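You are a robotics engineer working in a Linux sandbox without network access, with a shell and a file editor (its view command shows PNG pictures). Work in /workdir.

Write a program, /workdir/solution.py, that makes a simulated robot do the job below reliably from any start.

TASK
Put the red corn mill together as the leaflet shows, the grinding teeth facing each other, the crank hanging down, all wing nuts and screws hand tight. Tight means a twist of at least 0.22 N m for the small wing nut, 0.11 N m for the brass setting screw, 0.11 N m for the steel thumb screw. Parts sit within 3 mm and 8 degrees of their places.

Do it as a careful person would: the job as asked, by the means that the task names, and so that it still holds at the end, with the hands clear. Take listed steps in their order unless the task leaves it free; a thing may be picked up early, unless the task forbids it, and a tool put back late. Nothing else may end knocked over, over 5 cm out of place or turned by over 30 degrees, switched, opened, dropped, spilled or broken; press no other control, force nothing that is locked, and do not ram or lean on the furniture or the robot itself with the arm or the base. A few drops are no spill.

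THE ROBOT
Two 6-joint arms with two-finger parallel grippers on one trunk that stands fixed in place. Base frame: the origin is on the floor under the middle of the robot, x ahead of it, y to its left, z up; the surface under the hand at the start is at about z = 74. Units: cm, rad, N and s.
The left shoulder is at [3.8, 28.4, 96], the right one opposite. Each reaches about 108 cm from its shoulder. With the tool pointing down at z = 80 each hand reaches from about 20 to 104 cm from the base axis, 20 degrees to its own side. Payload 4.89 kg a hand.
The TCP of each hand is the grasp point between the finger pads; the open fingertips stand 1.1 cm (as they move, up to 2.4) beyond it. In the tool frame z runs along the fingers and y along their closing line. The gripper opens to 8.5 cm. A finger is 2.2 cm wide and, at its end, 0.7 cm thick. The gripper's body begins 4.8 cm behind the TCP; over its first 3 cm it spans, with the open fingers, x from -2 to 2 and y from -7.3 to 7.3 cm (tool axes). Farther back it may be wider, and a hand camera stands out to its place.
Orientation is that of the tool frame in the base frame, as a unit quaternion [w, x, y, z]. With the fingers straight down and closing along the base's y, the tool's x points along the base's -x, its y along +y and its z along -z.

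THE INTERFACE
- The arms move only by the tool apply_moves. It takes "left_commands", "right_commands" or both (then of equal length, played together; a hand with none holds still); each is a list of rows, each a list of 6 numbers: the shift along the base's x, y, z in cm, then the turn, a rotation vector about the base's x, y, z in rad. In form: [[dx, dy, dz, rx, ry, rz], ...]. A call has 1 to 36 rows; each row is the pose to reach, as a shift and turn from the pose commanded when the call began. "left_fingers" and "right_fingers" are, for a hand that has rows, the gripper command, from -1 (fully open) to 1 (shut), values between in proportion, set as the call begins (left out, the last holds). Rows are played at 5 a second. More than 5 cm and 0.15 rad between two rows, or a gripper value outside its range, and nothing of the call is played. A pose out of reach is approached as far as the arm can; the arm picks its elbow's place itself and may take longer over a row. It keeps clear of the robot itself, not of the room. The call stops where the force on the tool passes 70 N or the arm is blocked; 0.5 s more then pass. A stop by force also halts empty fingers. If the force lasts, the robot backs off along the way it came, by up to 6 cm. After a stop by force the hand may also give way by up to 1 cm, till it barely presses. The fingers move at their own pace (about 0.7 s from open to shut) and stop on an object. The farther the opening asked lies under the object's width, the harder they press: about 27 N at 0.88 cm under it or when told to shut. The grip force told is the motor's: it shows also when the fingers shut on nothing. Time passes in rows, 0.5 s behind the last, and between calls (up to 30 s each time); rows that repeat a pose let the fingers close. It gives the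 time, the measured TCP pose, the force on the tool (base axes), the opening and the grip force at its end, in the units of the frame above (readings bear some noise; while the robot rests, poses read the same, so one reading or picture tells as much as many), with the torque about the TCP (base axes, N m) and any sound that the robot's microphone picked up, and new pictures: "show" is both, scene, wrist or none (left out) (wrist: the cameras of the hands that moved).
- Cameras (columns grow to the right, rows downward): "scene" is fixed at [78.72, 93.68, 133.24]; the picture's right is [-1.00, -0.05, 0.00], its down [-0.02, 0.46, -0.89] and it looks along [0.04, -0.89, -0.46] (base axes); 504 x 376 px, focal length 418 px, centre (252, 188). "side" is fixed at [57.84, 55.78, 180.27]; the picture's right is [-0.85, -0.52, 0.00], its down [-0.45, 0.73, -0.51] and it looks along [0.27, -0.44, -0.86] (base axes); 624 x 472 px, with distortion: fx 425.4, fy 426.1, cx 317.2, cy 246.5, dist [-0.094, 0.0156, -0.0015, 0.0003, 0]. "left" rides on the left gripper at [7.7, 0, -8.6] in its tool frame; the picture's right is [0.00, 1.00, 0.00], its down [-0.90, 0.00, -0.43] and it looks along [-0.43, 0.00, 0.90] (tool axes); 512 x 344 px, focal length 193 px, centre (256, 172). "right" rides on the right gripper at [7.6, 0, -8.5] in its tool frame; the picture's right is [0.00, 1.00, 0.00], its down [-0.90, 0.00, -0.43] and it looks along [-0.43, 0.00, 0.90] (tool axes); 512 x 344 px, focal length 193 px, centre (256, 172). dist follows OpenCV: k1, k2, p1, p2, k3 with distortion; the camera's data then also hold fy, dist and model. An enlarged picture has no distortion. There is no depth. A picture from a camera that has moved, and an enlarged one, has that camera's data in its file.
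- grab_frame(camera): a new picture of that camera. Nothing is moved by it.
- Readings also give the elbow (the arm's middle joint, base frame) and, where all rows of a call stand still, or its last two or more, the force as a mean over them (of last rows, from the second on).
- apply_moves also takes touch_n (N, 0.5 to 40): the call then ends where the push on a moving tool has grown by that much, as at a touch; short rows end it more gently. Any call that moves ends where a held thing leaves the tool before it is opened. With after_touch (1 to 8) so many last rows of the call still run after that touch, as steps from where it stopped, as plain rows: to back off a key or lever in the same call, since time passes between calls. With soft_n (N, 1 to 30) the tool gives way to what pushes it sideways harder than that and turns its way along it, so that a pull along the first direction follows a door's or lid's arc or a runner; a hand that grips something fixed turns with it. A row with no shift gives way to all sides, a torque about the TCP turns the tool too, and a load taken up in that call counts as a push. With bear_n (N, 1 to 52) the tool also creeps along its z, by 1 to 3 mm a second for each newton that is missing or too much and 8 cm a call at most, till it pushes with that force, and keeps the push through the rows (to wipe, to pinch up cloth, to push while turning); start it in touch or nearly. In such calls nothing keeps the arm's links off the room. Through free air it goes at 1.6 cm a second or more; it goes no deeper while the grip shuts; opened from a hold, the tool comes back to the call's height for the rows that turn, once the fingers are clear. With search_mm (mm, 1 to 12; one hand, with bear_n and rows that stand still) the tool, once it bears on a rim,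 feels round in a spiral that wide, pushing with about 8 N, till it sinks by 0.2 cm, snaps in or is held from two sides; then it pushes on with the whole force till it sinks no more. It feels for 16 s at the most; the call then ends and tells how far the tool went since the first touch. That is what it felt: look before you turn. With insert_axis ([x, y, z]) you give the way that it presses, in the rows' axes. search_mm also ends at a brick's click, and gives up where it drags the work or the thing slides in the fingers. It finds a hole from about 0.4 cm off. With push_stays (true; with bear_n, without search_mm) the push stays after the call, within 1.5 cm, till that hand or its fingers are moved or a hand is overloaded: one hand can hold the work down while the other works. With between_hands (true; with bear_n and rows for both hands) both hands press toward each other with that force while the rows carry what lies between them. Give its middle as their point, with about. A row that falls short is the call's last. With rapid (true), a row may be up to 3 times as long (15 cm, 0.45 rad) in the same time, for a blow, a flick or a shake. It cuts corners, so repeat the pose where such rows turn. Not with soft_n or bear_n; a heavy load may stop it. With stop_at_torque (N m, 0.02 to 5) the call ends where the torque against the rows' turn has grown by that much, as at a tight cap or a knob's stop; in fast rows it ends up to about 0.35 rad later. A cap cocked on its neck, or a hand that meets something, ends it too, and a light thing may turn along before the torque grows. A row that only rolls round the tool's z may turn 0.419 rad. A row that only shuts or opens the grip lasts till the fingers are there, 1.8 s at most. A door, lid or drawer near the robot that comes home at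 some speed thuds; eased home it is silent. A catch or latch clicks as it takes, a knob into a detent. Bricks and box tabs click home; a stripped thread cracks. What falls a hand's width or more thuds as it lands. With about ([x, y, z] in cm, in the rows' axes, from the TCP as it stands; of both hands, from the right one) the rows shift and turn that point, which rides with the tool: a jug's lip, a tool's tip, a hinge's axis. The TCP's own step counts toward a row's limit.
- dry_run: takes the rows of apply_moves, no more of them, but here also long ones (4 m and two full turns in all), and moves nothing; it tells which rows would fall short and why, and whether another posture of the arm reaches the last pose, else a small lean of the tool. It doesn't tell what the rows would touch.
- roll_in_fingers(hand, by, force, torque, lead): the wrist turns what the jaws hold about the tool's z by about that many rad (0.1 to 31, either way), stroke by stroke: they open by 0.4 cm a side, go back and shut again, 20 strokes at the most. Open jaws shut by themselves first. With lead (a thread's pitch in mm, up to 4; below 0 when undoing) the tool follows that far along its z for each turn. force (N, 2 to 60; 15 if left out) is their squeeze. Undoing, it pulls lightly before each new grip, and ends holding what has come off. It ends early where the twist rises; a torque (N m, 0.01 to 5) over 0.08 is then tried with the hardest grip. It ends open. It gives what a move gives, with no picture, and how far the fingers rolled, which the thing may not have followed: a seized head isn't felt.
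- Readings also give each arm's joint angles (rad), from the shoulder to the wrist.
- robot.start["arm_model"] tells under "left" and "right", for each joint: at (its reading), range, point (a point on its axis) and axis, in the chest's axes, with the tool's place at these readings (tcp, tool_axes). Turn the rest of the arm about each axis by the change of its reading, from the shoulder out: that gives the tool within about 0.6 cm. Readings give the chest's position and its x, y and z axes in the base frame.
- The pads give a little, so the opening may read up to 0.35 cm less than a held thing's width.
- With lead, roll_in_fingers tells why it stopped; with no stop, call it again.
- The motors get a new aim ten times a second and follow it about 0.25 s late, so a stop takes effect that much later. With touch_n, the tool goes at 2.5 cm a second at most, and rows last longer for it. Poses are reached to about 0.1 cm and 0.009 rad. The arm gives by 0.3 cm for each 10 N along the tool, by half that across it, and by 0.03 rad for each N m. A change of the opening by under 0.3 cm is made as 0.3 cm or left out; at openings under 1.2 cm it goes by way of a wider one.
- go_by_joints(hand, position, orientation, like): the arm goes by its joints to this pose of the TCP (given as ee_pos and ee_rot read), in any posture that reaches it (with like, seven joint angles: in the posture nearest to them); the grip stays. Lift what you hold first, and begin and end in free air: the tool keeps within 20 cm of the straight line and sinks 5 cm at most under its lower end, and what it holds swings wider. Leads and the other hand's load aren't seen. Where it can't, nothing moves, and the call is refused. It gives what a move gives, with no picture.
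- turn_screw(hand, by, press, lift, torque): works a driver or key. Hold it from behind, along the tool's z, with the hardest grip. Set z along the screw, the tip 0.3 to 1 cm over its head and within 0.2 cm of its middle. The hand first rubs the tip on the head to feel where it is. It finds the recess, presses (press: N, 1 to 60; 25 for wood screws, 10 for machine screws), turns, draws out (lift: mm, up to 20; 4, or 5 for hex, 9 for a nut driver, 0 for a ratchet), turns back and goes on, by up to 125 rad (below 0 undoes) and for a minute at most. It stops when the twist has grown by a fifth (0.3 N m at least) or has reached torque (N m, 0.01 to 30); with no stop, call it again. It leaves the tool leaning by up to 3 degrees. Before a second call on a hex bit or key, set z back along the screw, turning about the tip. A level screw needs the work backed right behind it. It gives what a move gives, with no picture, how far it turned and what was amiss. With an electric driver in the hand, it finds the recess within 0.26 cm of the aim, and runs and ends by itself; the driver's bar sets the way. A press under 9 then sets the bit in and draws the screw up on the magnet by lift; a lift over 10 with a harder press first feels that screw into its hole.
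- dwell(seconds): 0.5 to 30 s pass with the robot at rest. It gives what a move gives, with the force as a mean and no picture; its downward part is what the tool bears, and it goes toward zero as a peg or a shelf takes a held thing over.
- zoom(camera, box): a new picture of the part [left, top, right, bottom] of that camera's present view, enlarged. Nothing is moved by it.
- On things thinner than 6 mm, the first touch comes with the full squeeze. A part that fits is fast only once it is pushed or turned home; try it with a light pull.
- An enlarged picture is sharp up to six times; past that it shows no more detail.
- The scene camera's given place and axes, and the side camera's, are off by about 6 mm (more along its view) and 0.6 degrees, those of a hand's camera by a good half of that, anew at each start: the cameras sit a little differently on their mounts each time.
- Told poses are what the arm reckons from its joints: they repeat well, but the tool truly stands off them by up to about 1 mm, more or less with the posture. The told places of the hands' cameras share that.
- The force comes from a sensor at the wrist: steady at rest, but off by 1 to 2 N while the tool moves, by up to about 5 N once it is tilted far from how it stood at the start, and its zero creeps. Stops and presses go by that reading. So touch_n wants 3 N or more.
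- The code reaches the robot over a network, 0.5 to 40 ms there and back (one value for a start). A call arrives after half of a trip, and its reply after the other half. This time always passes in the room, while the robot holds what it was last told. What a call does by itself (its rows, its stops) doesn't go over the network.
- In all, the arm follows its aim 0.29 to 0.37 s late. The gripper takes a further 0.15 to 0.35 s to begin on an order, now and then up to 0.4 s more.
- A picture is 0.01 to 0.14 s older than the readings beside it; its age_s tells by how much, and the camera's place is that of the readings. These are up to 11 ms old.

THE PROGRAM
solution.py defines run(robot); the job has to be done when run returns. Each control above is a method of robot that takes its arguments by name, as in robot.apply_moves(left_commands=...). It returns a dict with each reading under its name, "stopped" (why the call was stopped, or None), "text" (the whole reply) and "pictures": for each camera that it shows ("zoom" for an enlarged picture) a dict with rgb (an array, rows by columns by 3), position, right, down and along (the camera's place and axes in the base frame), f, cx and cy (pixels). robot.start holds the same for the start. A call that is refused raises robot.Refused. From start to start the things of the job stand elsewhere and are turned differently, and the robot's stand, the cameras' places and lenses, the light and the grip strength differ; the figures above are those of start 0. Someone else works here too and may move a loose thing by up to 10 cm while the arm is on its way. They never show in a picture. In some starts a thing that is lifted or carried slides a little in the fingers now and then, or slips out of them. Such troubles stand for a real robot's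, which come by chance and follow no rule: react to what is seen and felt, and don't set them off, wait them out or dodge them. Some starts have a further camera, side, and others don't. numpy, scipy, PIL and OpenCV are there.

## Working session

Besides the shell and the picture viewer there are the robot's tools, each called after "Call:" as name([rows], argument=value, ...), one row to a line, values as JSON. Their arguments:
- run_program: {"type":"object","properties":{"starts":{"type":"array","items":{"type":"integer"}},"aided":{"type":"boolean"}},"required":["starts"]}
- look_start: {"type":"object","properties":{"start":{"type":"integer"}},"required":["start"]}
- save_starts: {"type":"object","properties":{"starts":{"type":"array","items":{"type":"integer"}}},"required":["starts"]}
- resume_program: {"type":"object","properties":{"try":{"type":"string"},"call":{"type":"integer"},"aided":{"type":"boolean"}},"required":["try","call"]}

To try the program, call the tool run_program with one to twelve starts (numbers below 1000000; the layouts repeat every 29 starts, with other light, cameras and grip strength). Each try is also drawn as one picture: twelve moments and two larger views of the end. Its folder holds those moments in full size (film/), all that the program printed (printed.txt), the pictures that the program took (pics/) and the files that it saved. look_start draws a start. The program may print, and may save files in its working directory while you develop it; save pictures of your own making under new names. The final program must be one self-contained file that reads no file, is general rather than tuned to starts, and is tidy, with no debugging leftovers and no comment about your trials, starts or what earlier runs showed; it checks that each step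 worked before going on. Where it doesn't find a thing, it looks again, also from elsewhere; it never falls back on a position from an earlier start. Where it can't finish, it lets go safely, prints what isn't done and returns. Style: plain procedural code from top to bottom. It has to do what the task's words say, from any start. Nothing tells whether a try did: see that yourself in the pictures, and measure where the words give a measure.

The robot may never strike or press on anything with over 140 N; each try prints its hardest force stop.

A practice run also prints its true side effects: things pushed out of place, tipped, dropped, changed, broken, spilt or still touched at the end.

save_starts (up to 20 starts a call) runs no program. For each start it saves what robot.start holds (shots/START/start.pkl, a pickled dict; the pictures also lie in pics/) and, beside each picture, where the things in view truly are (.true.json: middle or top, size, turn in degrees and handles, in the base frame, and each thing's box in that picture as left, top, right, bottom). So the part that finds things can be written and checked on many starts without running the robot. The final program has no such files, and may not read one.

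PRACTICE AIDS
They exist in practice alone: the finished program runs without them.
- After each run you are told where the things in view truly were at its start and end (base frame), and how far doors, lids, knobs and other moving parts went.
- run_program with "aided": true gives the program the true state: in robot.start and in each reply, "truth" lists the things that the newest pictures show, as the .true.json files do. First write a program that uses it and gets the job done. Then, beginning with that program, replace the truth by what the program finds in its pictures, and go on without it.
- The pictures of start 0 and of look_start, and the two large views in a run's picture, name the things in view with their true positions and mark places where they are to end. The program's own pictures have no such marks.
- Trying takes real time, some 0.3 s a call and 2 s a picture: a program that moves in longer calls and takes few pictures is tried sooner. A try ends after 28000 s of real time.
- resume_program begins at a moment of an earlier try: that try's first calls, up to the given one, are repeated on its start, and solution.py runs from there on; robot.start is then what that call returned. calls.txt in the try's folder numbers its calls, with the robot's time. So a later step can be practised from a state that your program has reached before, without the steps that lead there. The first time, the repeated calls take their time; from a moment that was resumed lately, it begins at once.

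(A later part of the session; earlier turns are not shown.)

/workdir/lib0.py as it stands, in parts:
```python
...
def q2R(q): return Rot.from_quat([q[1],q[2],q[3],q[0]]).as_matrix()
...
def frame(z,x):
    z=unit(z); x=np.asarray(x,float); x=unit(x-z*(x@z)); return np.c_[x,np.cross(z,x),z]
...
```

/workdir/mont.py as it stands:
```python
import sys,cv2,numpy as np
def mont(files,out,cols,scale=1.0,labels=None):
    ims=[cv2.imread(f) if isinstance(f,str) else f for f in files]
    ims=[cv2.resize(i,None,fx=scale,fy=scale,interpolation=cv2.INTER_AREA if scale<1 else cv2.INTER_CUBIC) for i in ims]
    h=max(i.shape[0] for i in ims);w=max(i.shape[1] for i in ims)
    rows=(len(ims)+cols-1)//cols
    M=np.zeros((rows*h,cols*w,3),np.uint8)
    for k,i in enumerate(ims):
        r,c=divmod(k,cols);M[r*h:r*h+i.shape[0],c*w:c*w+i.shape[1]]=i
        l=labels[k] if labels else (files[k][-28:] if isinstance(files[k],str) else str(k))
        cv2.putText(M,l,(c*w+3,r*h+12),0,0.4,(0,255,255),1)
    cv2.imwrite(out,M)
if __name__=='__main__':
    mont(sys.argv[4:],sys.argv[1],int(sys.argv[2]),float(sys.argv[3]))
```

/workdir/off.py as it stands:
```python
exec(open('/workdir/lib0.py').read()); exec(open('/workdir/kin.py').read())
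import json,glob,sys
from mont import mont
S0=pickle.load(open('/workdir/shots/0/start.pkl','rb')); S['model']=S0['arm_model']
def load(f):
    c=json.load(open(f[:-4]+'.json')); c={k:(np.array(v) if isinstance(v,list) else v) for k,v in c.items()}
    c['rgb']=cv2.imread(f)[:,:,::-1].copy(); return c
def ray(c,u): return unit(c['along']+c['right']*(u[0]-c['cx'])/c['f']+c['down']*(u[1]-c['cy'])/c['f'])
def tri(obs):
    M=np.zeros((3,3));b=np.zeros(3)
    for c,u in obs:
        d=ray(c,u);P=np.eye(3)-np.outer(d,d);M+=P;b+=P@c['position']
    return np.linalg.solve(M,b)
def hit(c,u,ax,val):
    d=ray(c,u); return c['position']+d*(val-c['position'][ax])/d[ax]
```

View /workdir/v/a.png

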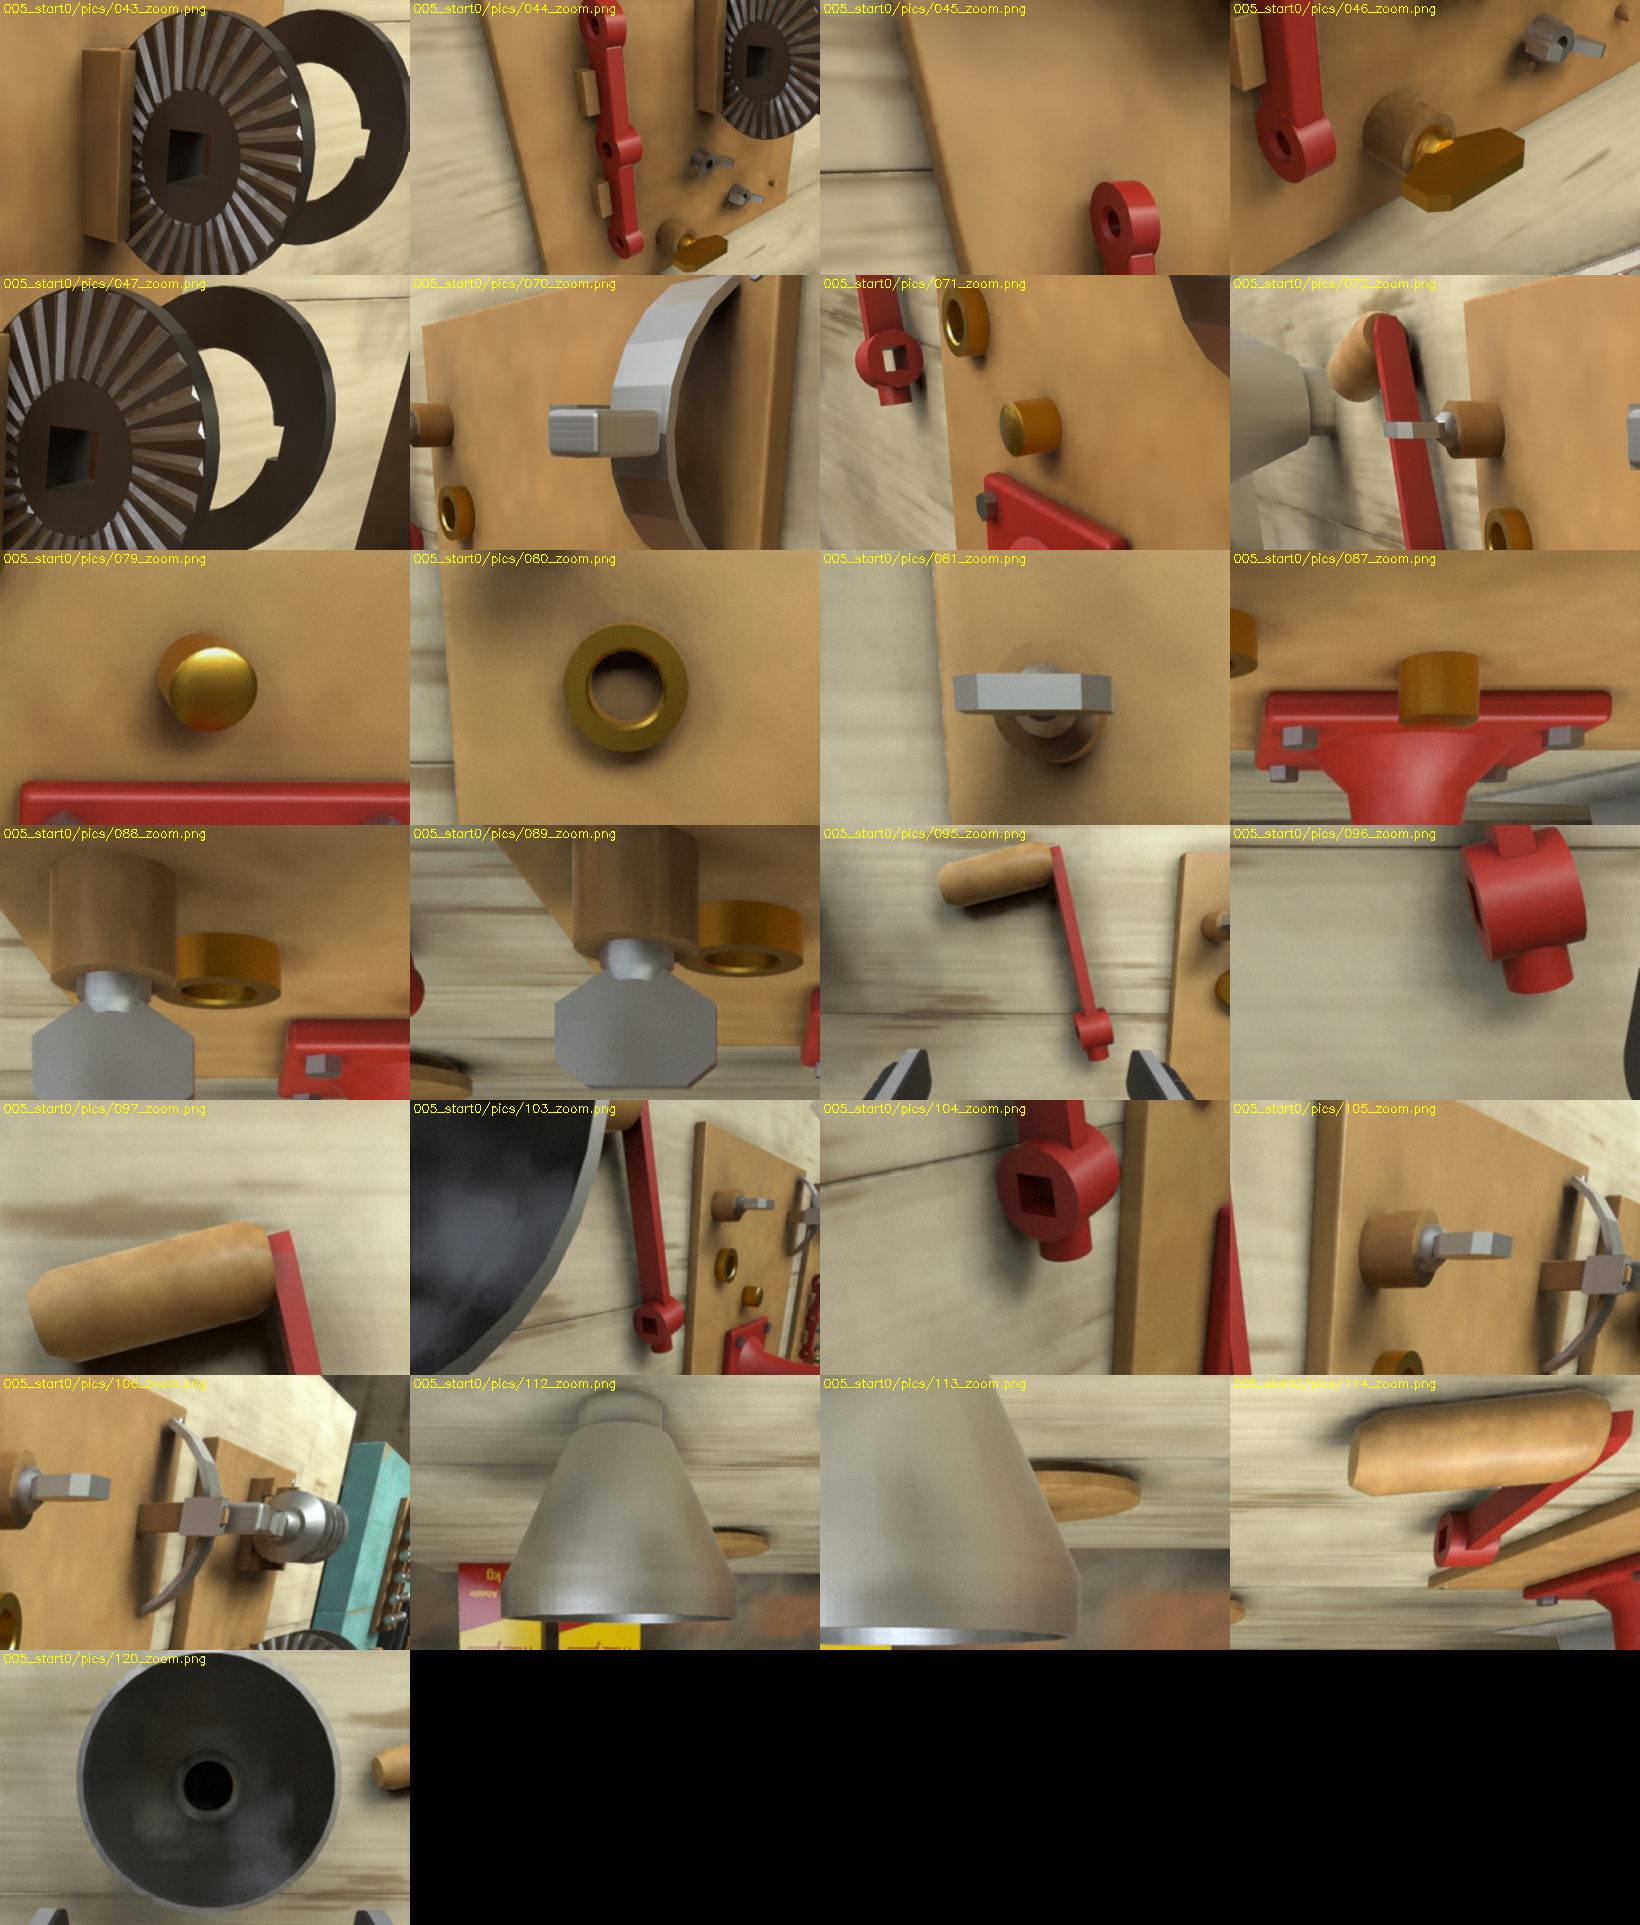

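```bash
cd /workdir; python3 - <<'E'
exec(open('off.py').read())
L=lambda r,n: load(glob.glob(f'runs/{r:03d}_*/pics/{n:03d}_*.png')[0])
def T(name,*o):
    obs=[(L(r,n),u) for r,n,u in o]; P=tri(obs); print(name,P,[np.round(np.linalg.norm(np.cross(P-c['position'],ray(c,u))),2) for c,u in obs])
T('far tip',(4,7,(228,305)),(4,11,(369,244)),(4,18,(357,286)))
T('far shoulder',(4,7,(178,305)),(4,11,(346,236)),(4,18,(343,257)))
T('near tip',(4,17,(394,87)),(4,24,(392,245)))
T('near shoulder',(4,17,(381,91)),(4,24,(378,203)))
T('post top',(4,5,(178,222)),(4,12,(104,229)),(4,16,(108,262)),(4,24,(131,174)))
T('spigot c',(4,12,(333,208)),(4,16,(337,261)),(4,24,(307,216)))
T('neck c',(4,8,(354,193)),(4,11,(146,107)),(4,24,(134,85)))
T('rear c R',(4,33,(56,232)),(4,38,(150,294)))
T('neck c R',(4,33,(413,218)),(4,38,(405,250)))
for n,pts in [(5,[(108,195),(134,195),(246,195),(418,195),(470,190),(484,190),(300,153),(300,235),(200,167),(200,227)]),(7,[(403,195),(338,195),(314,195),(248,195),(370,170),(370,222),(280,155),(280,243)]),(6,[(215,92),(250,297),(300,133),(300,259)])]:
    c=L(5,n); print([hit(c,u,2,77.8).round(2).tolist() for u in pts])
E
```

```text
far tip [91.63  6.08 90.64] [np.float64(0.14), np.float64(0.12), np.float64(0.15)]
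far shoulder [91.64  4.5  90.59] [np.float64(0.12), np.float64(0.08), np.float64(0.09)]
near tip [80.5   5.81 90.49] [np.float64(0.0), np.float64(0.0)]
near shoulder [80.5   4.39 90.42] [np.float64(0.04), np.float64(0.04)]
post top [86.11 -1.92 96.18] [np.float64(0.13), np.float64(0.09), np.float64(0.06), np.float64(0.07)]
spigot c [85.81  0.37 90.62] [np.float64(0.03), np.float64(0.06), np.float64(0.07)]
neck c [85.88 -5.89 95.56] [np.float64(0.07), np.float64(0.1), np.float64(0.16)]
rear c R [ 85.65 -12.75  90.76] [np.float64(0.05), np.float64(0.05)]
neck c R [85.66 -6.36 96.1 ] [np.float64(0.11), np.float64(0.11)]
[[70.64, 17.07, 77.8], [70.64, 17.57, 77.8], [70.64, 19.72, 77.8], [70.64, 23.02, 77.8], [70.55, 24.02, 77.8], [70.55, 24.28, 77.8], [69.85, 20.79, 77.8], [71.41, 20.73, 77.8], [70.11, 18.87, 77.8], [71.25, 18.81, 77.8]]
[[70.64, 37.9, 77.8], [70.64, 36.66, 77.8], [70.64, 36.2, 77.8], [70.64, 34.95, 77.8], [70.17, 37.24, 77.8], [71.16, 37.3, 77.8], [69.89, 35.52, 77.8], [71.56, 35.6, 77.8]]
[[68.71, 26.64, 77.8], [72.6, 27.3, 77.8], [69.47, 28.25, 77.8], [71.87, 28.26, 77.8]]
```

```bash
cd /workdir; python3 - <<'E'
exec(open('off.py').read())
np.set_printoptions(precision=4)
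for i in range(8):
    s=pickle.load(open(f'shots/{i}/start.pkl','rb'))
    for h in('left','right'):
        c=s['pictures'][h]; R=q2R(s[h+'_ee_rot']); p=np.array(s[h+'_ee_pos'])
        Rm=np.array(s['arm_model'][h]['tool_axes']).T
        print(i,h,R.T@(c['position']-p),Rm.T@c['along'],Rm.T@c['right'],np.array(s['arm_model'][h]['tcp'])+s['chest position']-p, c['cx'],c['cy'])
E
python3 mont.py v/a.png 4 1 $(for i in 0 1 2 3 5 9 11 14; do echo shots/$i/pics/000_left.png; done) $(for i in 0 1 2 3 5 9 11 14; do echo shots/$i/pics/000_right.png; done)
```

```text
0 left [ 7.65 -0.03 -8.63] [-0.4302 -0.0005  0.9027] [0.0001 1.     0.0006] [-0.01  0.    0.01] 256.0 172.0
0 right [ 7.59  0.02 -8.48] [-0.4302 -0.0005  0.9028] [0.0003 1.     0.0009] [0.03 0.01 0.  ] 256.0 172.0
1 left [ 7.73 -0.07 -8.63] [-0.4308 -0.0013  0.9023] [-0.0001  1.      0.0014] [-0.01 -0.03 -0.  ] 256.0 172.0
1 right [ 7.66  0.05 -8.66] [-0.4309 -0.0011  0.9024] [0.0002 1.     0.0012] [-0.01 -0.01  0.  ] 256.0 172.0
2 left [ 7.7   0.07 -8.63] [-0.4301 -0.0021  0.9029] [0.0005 1.     0.0025] [ 0.01  0.   -0.01] 256.0 172.0
2 right [ 7.67  0.   -8.64] [-0.4301 -0.0017  0.9029] [0.0005 1.     0.0021] [-0.01 -0.    0.  ] 256.0 172.0
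3 left [ 7.75 -0.03 -8.63] [-0.4315  0.0004  0.9021] [ 0.0008  1.     -0.0001] [-0.01 -0.01 -0.01] 256.0 172.0
3 right [ 7.6427  0.05   -8.6453] [-0.4317  0.0004  0.902 ] [ 0.0008  1.     -0.    ] [0.01 0.   0.  ] 256.0 172.0
4 left [ 7.6572  0.0353 -8.6147] [-0.4314  0.001   0.9021] [-0.0009  1.     -0.0015] [ 0.   -0.01  0.  ] 256.0 172.0
4 right [ 7.7    -0.0073 -8.65  ] [-0.4314  0.0016  0.9022] [-0.0007  1.     -0.0021] [-0.04  0.    0.  ] 256.0 172.0
5 left [ 7.583   0.05   -8.4952] [-0.4307 -0.0001  0.9025] [-0.0004  1.     -0.0001] [ 0.03 -0.   -0.03] 256.0 172.0
5 right [ 7.72 -0.03 -8.63] [-0.4311 -0.0001  0.9023] [-0.0002  1.      0.0001] [ 0.02 -0.03 -0.  ] 256.0 172.0
6 left [ 7.62  0.04 -8.63] [-0.4309 -0.0006  0.9023] [0.0005 1.     0.0009] [ 0.02 -0.02  0.01] 256.0 172.0
6 right [ 7.69 -0.04 -8.64] [-0.4307 -0.0005  0.9025] [0.0003 1.     0.0007] [ 0.   -0.02  0.01] 256.0 172.0
7 left [ 7.6504 -0.0722 -8.6202] [-0.4307  0.001   0.9025] [-0.0001  1.     -0.0011] [ 0.   -0.03  0.  ] 256.0 172.0
7 right [ 7.7327  0.0055 -8.6455] [-0.4303  0.0011  0.9026] [ 0.0002  1.     -0.0012] [-0.01 -0.03  0.  ] 256.0 172.0
```

View /workdir/v/a.png

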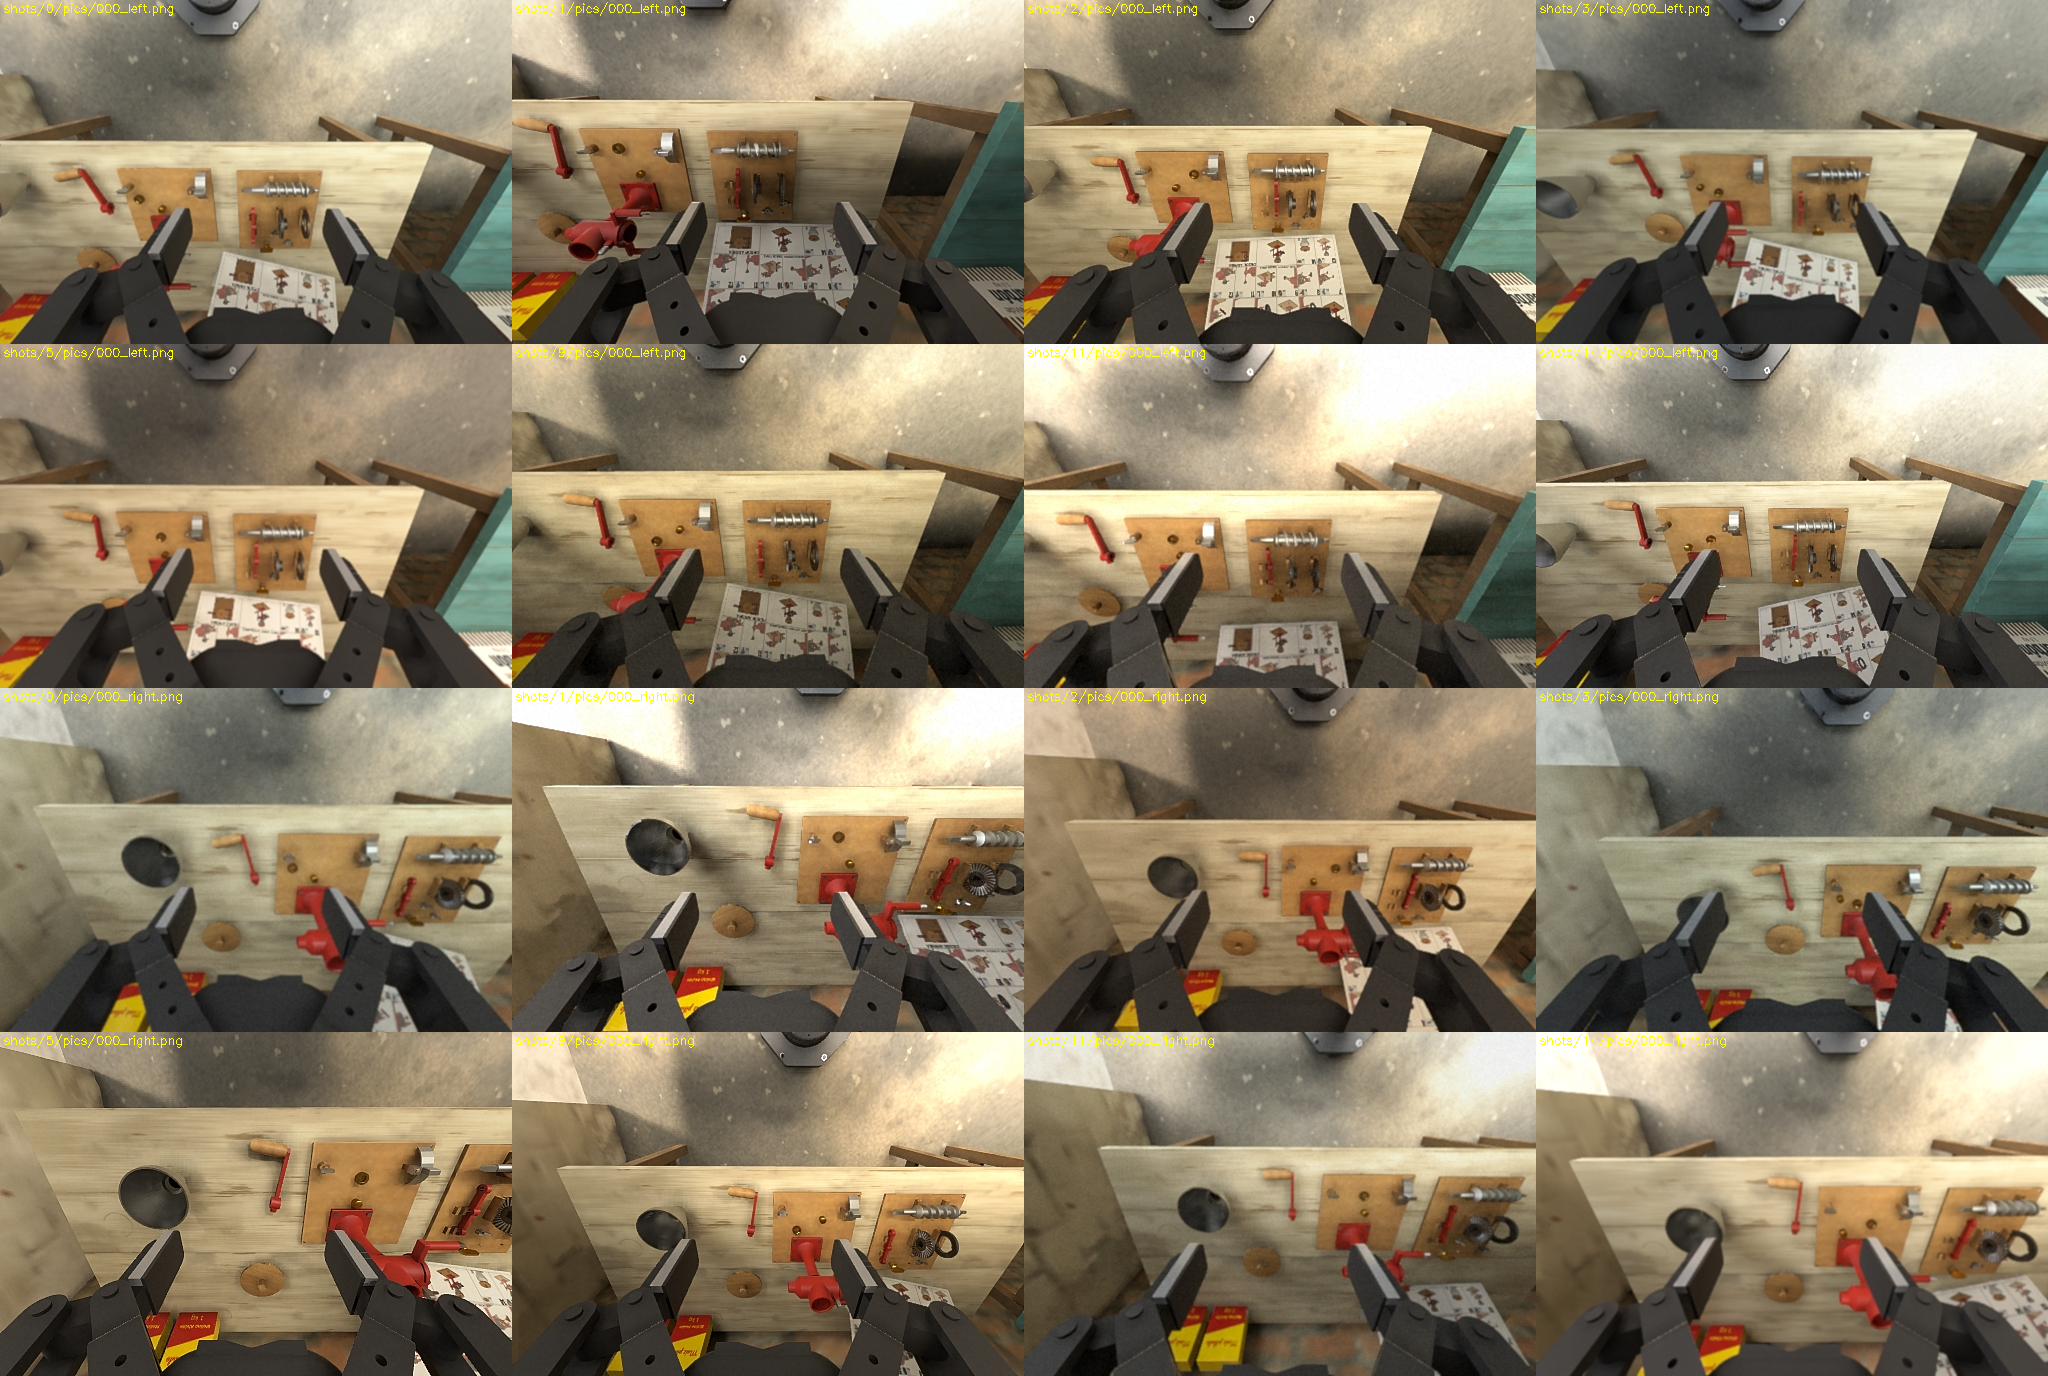

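```bash
cd /workdir; mkdir -p src; cat > src/a_math.py <<'E'
import cv2
import numpy as np
from scipy.spatial.transform import Rotation

X, Y, Z = np.eye(3)


# ---------------------------------------------------------------- poses (4 x 4 matrices, cm)

def vec(*values):
    return np.array(values, float)


def unit(v):
    v = np.asarray(v, float)
    return v / np.maximum(np.linalg.norm(v, axis=-1, keepdims=True), 1e-12)


def pose(place=(0, 0, 0), turn=(0, 0, 0)):
    T = np.eye(4)
    T[:3, :3] = cv2.Rodrigues(vec(*turn))[0]
    T[:3, 3] = place
    return T


def shift(x=0.0, y=0.0, z=0.0):
    return pose((x, y, z))


def spin(axis, angle):
    return pose(turn=np.asarray(axis, float) * angle)


def aim(place, z, x):
    """The pose at a place with its z along one direction and its x toward another."""
    z = unit(z)
    x = unit(x - z * np.dot(x, z))
    T = np.eye(4)
    T[:3] = np.c_[x, np.cross(z, x), z, place]
    return T


def inv(T):
    return np.linalg.inv(T)


def apply(T, points):
    return np.asarray(points, float) @ T[:3, :3].T + T[:3, 3]


def turn_of(T):
    return Rotation.from_matrix(T[:3, :3]).as_rotvec()


def moved(T, offset):
    """T shifted by an offset given in the outer frame."""
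    return pose(offset) @ T


def distance(a, b):
    return float(np.linalg.norm(a[:3, 3] - b[:3, 3]))


def angle(a, b):
    return float(np.linalg.norm(turn_of(inv(a) @ b)))

E
cat > src/b_solid.py <<'E'

# ---------------------------------------------------------------- solids and their outlines

def loft(outlines, heights, axis):
    """A solid through flat outlines that are stacked along axis 0, 1 or 2."""
    rings = np.array([np.c_[o, np.full(len(o), h)] for o, h in zip(outlines, heights)])
    return rings[..., [[2, 0, 1], [0, 2, 1], [0, 1, 2]][axis]]


def lathe(axis, *profile, sides=32):
    """A turned solid from (radius, height) pairs; a negative radius is half the side of a square."""
    a = np.arange(sides) * 2 * np.pi / sides
    circle = np.c_[np.cos(a), np.sin(a)]
    square = circle / np.abs(circle).max(1, keepdims=True)
    return loft([circle * r if r >= 0 else square * -r for r, _ in profile], [h for _, h in profile], axis)


def rod(axis, radius, low, high, sides=32):
    return lathe(axis, (0, low), (radius, low), (radius, high), (0, high), sides=sides)


def prism(axis, outline, low, high):
    outline = np.asarray(outline, float)
    middle = np.broadcast_to(outline.mean(0), outline.shape)
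    return loft([middle, outline, outline, middle], [low, low, high, high], axis)


def block(x, y, z):
    return prism(2, [(x[0], y[0]), (x[1], y[0]), (x[1], y[1]), (x[0], y[1])], *z)


def mirrored(solid, axis=0):
    return [solid, solid * np.where(np.arange(3) == axis, -1, 1)]


def shape(*solids):
    """Triangles, and edges with the normals of the two faces that meet there."""
    triangles, edges = [], []
    for s in solids:
        n = np.roll(s, -1, 1)
        triangles += [np.stack([s[:-1], n[:-1], n[1:]], 2), np.stack([s[:-1], n[1:], s[1:]], 2)]
        normal = unit(np.cross(n[1:] - s[:-1], s[1:] - n[:-1]))
        padded = np.concatenate([normal[-1:], normal, normal[:1]])
        first = 0 if np.allclose(s[0], s[-1]) else 1
        edges += [np.stack([s, n, padded[:-1], padded[1:]], 2)[first:-1],
                  np.stack([s[:-1], s[1:], np.roll(normal, 1, 1), normal], 2)]
    triangles = np.concatenate([t.reshape(-1, 3, 3) for t in triangles])
    edges = np.concatenate([e.reshape(-1, 4, 3) for e in edges])
    area = np.linalg.norm(np.cross(triangles[:, 1] - triangles[:, 0], triangles[:, 2] - triangles[:, 0]), axis=1)
    return {"triangles": triangles[area > 1e-6], "edges": edges}


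def pixels(picture, points):
    """Pixel places of points given in the camera's frame."""
    return points[..., :2] / np.maximum(points[..., 2:], 0.5) * picture["f"] + picture["centre"]


def hidden(points, triangles, slack=0.06):
    """Which points (camera frame) lie behind one of the triangles."""
    a, b, c = triangles[triangles[:, :, 2].max(1) > 0].transpose(1, 0, 2)
    planes = np.stack([np.cross(b, c), np.cross(c, a), np.cross(a, b)])
    volume = (a * planes[0]).sum(1)
    planes = (planes / np.where(np.abs(volume) < 1e-9, 1e-9, volume)[:, None]).astype(np.float32)
    rays = points.astype(np.float32)
    u, v, w = rays @ planes[0].T, rays @ planes[1].T, rays @ planes[2].T
    behind = u + v + w > 1 + slack / np.linalg.norm(points, axis=1)[:, None]
    return ((u > 0) & (v > 0) & (w > 0) & behind).any(1)


def outline(picture, form, seen, blockers=(), gap=4.0):
    """Points on the edges of a shape that show in a picture, and the edges' directions (shape's frame).

    seen is the shape's pose in the camera's frame; blockers are (shape, seen) pairs that may hide it."""
    a, b, n1, n2 = form["edges"].transpose(1, 0, 2)
    sight = unit((a + b) / 2 - inv(seen)[:3, 3])
    rim = (n1 * sight).sum(1) * (n2 * sight).sum(1) < 0
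    sharp = np.abs((n1 * n2).sum(1)) < 0.8
    span = np.linalg.norm(pixels(picture, apply(seen, b)) - pixels(picture, apply(seen, a)), axis=1)
    ends = np.cumsum(np.minimum(span, 600) * (rim | sharp))
    marks = np.arange(gap / 2, ends[-1], gap)
    k = np.searchsorted(ends, marks)
    share = (ends[k] - marks) / np.minimum(span[k], 600)
    points = a[k] + share[:, None] * (b - a)[k]
    q = apply(seen, points)
    at = pixels(picture, q)
    keep = (q[:, 2] > 1) & (at > 3).all(1) & (at < vec(*picture["image"].shape[1::-1]) - 4).all(1)
    normal = unit(np.cross(sight[k], (b - a)[k])) @ seen[:3, :3].T * 0.004
    solid = np.concatenate([apply(T, f["triangles"]) for f, T in [(form, seen), *blockers]])
    keep[keep] = ~(hidden((q + normal)[keep], solid) & hidden((q - normal)[keep], solid))
    return points[keep], unit(b - a)[k][keep], rim[k][keep], k[keep], share[keep]


def edge_frames(picture, seen, points, directions):
    """Pixel places of outline points and the unit normals of the outline there."""
    at = pixels(picture, apply(seen, points))
    along = unit(pixels(picture, apply(seen, points + 0.01 * directions)) - at)
    return at, along[:, ::-1] * (1, -1)


def edge_offsets(picture, at, normal, reach):
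    """How far along each normal the likeliest colour edge lies (pixels), and how strong it is."""
    n = int(np.ceil(reach)) + 2
    steps = np.arange(-n, n + 1.0)
    grid = (at[:, None, None] + steps[:, None, None] * normal[:, None, None]
            + np.arange(-2.0, 3)[:, None] * (normal[:, ::-1] * (1, -1))[:, None, None])
    grid = grid.reshape(len(at), -1, 2).astype(np.float32)
    colour = cv2.remap(picture["image"], grid, None, cv2.INTER_LINEAR, borderMode=cv2.BORDER_REPLICATE)
    colour = colour.reshape(len(at), len(steps), 5, 3).mean(2)
    g = np.linalg.norm(colour[:, 2:] - colour[:, :-2], axis=2)
    left, mid, right = g[:, :-2], g[:, 1:-1], g[:, 2:]
    merit = (mid >= left) * (mid > right) * mid / (mid + 8) * np.exp(-(steps[2:-2] / reach) ** 2)
    rows, best = np.arange(len(at)), merit.argmax(1)
    left, mid, right = left[rows, best], mid[rows, best], right[rows, best]
    fine = np.clip(0.5 * (right - left) / np.maximum(2 * mid - left - right, 1e-6), -0.5, 0.5)
    return steps[2:-2][best] + fine, mid * (merit.max(1) > 0)


def prepared(raw):
    """A picture in Lab colours, with its lens data."""
    lab = cv2.cvtColor(np.asarray(raw["rgb"], np.float32) / 255, cv2.COLOR_RGB2Lab)
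    image = cv2.GaussianBlur(lab * np.float32([1, 1.2, 1.2]), (0, 0), 0.9)
    return {"image": image, "f": float(raw["f"]), "centre": vec(raw["cx"], raw["cy"]) - 0.5}

E
cat > shapefit.py <<'E'
import json,glob,sys,pickle
for f in ('a_math','b_solid'): exec(open(f'/workdir/src/{f}.py').read())
from mont import mont
np.set_printoptions(precision=3,suppress=True,linewidth=200)
def load(r,n):
    f=glob.glob(f'/workdir/runs/{r:03d}_*/pics/{n:03d}_*.png')[0]
    c=json.load(open(f[:-4]+'.json')); c['rgb']=cv2.imread(f)[:,:,::-1].copy()
    p=prepared(c); T=np.eye(4); T[:3]=np.c_[c['right'],c['down'],c['along'],c['position']]
    T[:3,:3]=Rotation.from_matrix(T[:3,:3]).as_matrix()
    p['told']=T; p['rgb']=c['rgb']; p['name']=f'{r}/{n}'; return p
def P6(x): return pose(x[:3],x[3:6])
def draw(p,form,seen,blockers=(),sc=1,im=None,col=(0,255,0)):
    if im is None: im=cv2.resize(p['rgb'][:,:,::-1],None,fx=sc,fy=sc,interpolation=cv2.INTER_CUBIC)
    pts=outline(p,form,seen,blockers,gap=4/sc)[0]
    for u in (pixels(p,apply(seen,pts))+0.5)*sc: 
        if 0<=u[0]<im.shape[1] and 0<=u[1]<im.shape[0]: im[int(u[1]),int(u[0])]=col
    return im
def shapefit(make,par,free,T,pics,cams,tsig=(.3,.3,.3,.02,.02,.02),csig=0.,psig=0.04,reaches=(14,10,7,5,4,3,2.5,2,2),blockers=(),out='v/a.png',cols=3,sc=1.3,ssig=0.15):
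    """pics: list of (pic,hand); cams: dict hand->6 vector"""
    stations=[]; sid=[]
    for p,h in pics:
        k=[i for i,s in enumerate(stations) if distance(s,p['told'])<0.1]
        if not k: stations.append(p['told']); k=[len(stations)-1]
        sid.append(k[0])
    hands=sorted(cams); nf=len(free)
    x0=np.r_[[par[k] for k in free],np.zeros(6),np.concatenate([cams[h] for h in hands]),np.zeros(6*len(stations))]
    sig=np.r_[np.full(nf,ssig),tsig,np.tile(np.r_[[.4*csig+1e-6]*3,[.01*csig+1e-7]*3],len(hands)),np.tile([psig]*3+[psig/60]*3,len(stations))]+1e-9
    x=x0.copy()
    def seen(x,i):
        p,h=pics[i]; a=nf+6+6*hands.index(h); b=nf+6+6*len(hands)+6*sid[i]
        return inv(p['told']@P6(x[b:b+6])@P6(x[a:a+6]))@T@P6(x[nf:nf+6])
    def form(x): return make({**par,**dict(zip(free,x[:nf]))})
    for reach in reaches:
        F=form(x); dE=[]
        for j in range(nf):
            y=x.copy(); y[j]+=1e-3; dE.append((form(y)['edges'][:,:2]-F['edges'][:,:2])/1e-3)
        H=np.diag(1/sig**2); g=(x0-x)/sig**2; stat=[]
        for i,(p,h) in enumerate(pics):
            s=seen(x,i); cam=s@inv(T@P6(x[nf:nf+6]))
            pts,d,rim,k,sh=outline(p,F,s,[(f,cam@Tb) for f,Tb in blockers])
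            if len(pts)<5: continue
            at,n=edge_frames(p,s,pts,d); off,stg=edge_offsets(p,at,n,reach)
            J=np.zeros((len(pts),len(x)))
            for j in range(len(x)):
                if j<nf: q=apply(s,pts+1e-4*(dE[j][k,0]*(1-sh[:,None])+dE[j][k,1]*sh[:,None]))
                else:
                    y=x.copy(); y[j]+=1e-4; q=apply(seen(y,i),pts)
                J[:,j]=((pixels(p,q)-at)*n).sum(1)/1e-4
            w=stg**2/(stg**2+16)/(1+(off/(reach/2.5))**2)**2/4
            H+=J.T@(J*w[:,None]); g+=J.T@(w*off); stat.append(round(float(np.mean((np.abs(off)<1.2)&(stg>2))),2))
        x=x+np.linalg.solve(H,g)
    sd=np.sqrt(np.diag(np.linalg.inv(H)))
    print('inl',stat); print(', '.join(f'{k}={v:.3f}'+('?' if s>0.03 else '') for k,v,s in zip(free,x,sd)))
    Tn=T@P6(x[nf:nf+6]); print('pose',Tn[:3,3],turn_of(Tn))
    cn={h:x[nf+6+6*i:nf+12+6*i] for i,h in enumerate(hands)}
    if csig: print(cn); print(x[nf+6+6*len(hands):].reshape(-1,6))
    F=form(x)
    mont([draw(p,F,seen(x,i),[(f,seen(x,i)@inv(Tn)@Tb) for f,Tb in blockers],sc=sc) for i,(p,h) in enumerate(pics)],out,cols,1,[p['name'] for p,h in pics])
    return {**par,**dict(zip(free,x[:nf]))},Tn,cn
E
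cat > f1.py <<'E'
exec(open('shapefit.py').read())
def body(p):
    g=type('o',(),p)
    barrel=lathe(1,(g.rb,-1.5),(g.rb,-g.ch),(g.rb+g.ch,0),(g.rs-g.ch2,0),(g.rs,-g.ch2),(g.rs,g.yf),(g.rf,g.yf),(g.rf,g.yf2),(g.ro,g.yf2),(g.ro,g.yc),(g.rc,g.yc2),(g.rr,g.yr),(g.rh,g.yr),(g.rh,g.yr+1),(0,g.yr+1),(0,-1.5))
    barrel=lathe(1,(0,-9),(g.rb,-9),(g.rb,-g.ch),(g.rb+g.ch,0),(g.rs-g.ch2,0),(g.rs,-g.ch2),(g.rs,g.yf),(g.rf,g.yf),(g.rf,g.yf2),(g.ro,g.yf2),(g.ro,g.yc),(g.rc,g.yc2),(g.rr,g.yr),(g.rh,g.yr),(g.rh,g.yr+2),(0,g.yr+2))
    neck=lathe(2,(g.rn,0),(g.rn,g.zn),(g.rni,g.zn),(g.rni,g.zn2),(0,g.zn2))+(0,g.yn,0)
    arm=block((2.6,g.xa),(g.ya0,g.ya1),(-g.za,g.za))
    stud=lathe(1,(0,g.ya1),(g.rp,g.ya1),(g.rp,g.ys),(g.rt,g.ys),(g.rt,g.yt-.08),(g.rt-.08,g.yt),(0,g.yt),sides=24)+(g.xs,0,0)
    lug=block((-g.lx,g.lx),(g.yp-g.ly,g.yp+g.ly),(2.5,g.lz))
    sq=lambda a,b:[(-a,-b),(a,-b),(a,b),(-a,b)]
    post=loft(np.array([sq(g.px,g.py),sq(g.px,g.py),sq(g.px-.13,g.py-.13),sq(0,0)]),[g.lz,g.pz-.35,g.pz,g.pz],2)+(0,g.yp,0)
    col=lathe(2,(g.cr,-2.3),(g.cr2,-10),(0,-10))+(0,g.ycol,0)
    foot=block((-g.fx,g.fx),(g.ycol-g.fy,g.ycol+g.fy),(g.fz0,g.fz))
    return shape(barrel,neck,*mirrored(arm),*mirrored(stud),lug,post,col,foot)
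par=dict(rb=2.1,ch=.1,rs=2.45,ch2=.1,yf=-.8,rf=3.2,yf2=-1.3,ro=2.7,yc=-9.7,rc=1.45,yc2=-11.2,rr=1.3,yr=-13,rh=.75,rn=2.7,zn=5.2,rni=2.3,zn2=3,yn=-6.2,xa=6.4,ya0=-1.5,ya1=-.8,za=.9,rp=.7,ys=4.1,rt=.3,yt=5.6,xs=5.6,lx=.65,ly=.55,yp=-2.25,lz=4,px=.45,py=.35,pz=5.7,cr=1.5,cr2=1.6,ycol=-6.2,fx=4.5,fy=4.5,fz0=-15.5,fz=-14.7)
if __name__=='__main__':
    pics=[(load(4,n),'left') for n in (4,11,15,23)]
    cams={'left':np.zeros(6),'right':np.zeros(6)}
    T=shift(86,.3,90.5)
    par,T,cams=shapefit(body,par,[],T,pics,cams,csig=1,reaches=(10,8,6,4,3,2))
    pics=[(load(4,n),'left') for n in (4,5,8,11,12,15,16,17,23,24,25,26)]
    par,T,cams=shapefit(body,par,list(par),T,pics,cams,csig=1,cols=3,sc=1.25)
    pickle.dump((par,T,cams),open('body.pkl','wb'))
E
time python3 f1.py
```

```text
inl [0.59, 0.48, 0.51, 0.5]

pose [85.794  0.066 90.683] [-0.004  0.007 -0.005]
{'left': array([-0.191,  0.024, -0.174,  0.009, -0.002, -0.006]), 'right': array([0., 0., 0., 0., 0., 0.])}
[[-0.002  0.005  0.022 -0.    -0.    -0.   ]
 [-0.013  0.009 -0.003 -0.    -0.    -0.   ]
 [ 0.021  0.006 -0.028  0.     0.     0.   ]
 [-0.009 -0.02   0.008  0.    -0.    -0.   ]]
inl [0.76, 0.79, 0.56, 0.74, 0.67, 0.73, 0.78, 0.75, 0.81, 0.73, 0.77, 0.7]
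rb=2.035, ch=0.154, rs=2.397, ch2=0.050, yf=-0.800, rf=3.091, yf2=-1.408, ro=2.685, yc=-9.824?, rc=1.570?, yc2=-11.225?, rr=1.291, yr=-13.534?, rh=0.750?, rn=2.689, zn=5.173, rni=2.266, zn2=2.991?, yn=-6.285, xa=6.357, ya0=-1.923, ya1=-1.008, za=0.855, rp=0.742, ys=3.993, rt=0.299, yt=5.636, xs=5.591, lx=0.585, ly=0.590, yp=-2.301, lz=3.996, px=0.408, py=0.412, pz=5.792, cr=1.517, cr2=1.460, ycol=-6.276, fx=4.742, fy=4.943, fz0=-15.301?, fz=-14.658?
pose [85.675  0.27  90.576] [-0.003 -0.    -0.001]
{'left': array([-0.072, -0.171, -0.257,  0.006, -0.002, -0.003]), 'right': array([0., 0., 0., 0., 0., 0.])}
[[-0.003 -0.008  0.009 -0.     0.     0.   ]
 [-0.006  0.012 -0.029  0.    -0.     0.   ]
 [-0.011 -0.024  0.004  0.    -0.    -0.   ]
 [ 0.021  0.018  0.016 -0.     0.    -0.   ]]
real	0m5.979s
user	0m10.126s
sys	0m1.215s
```

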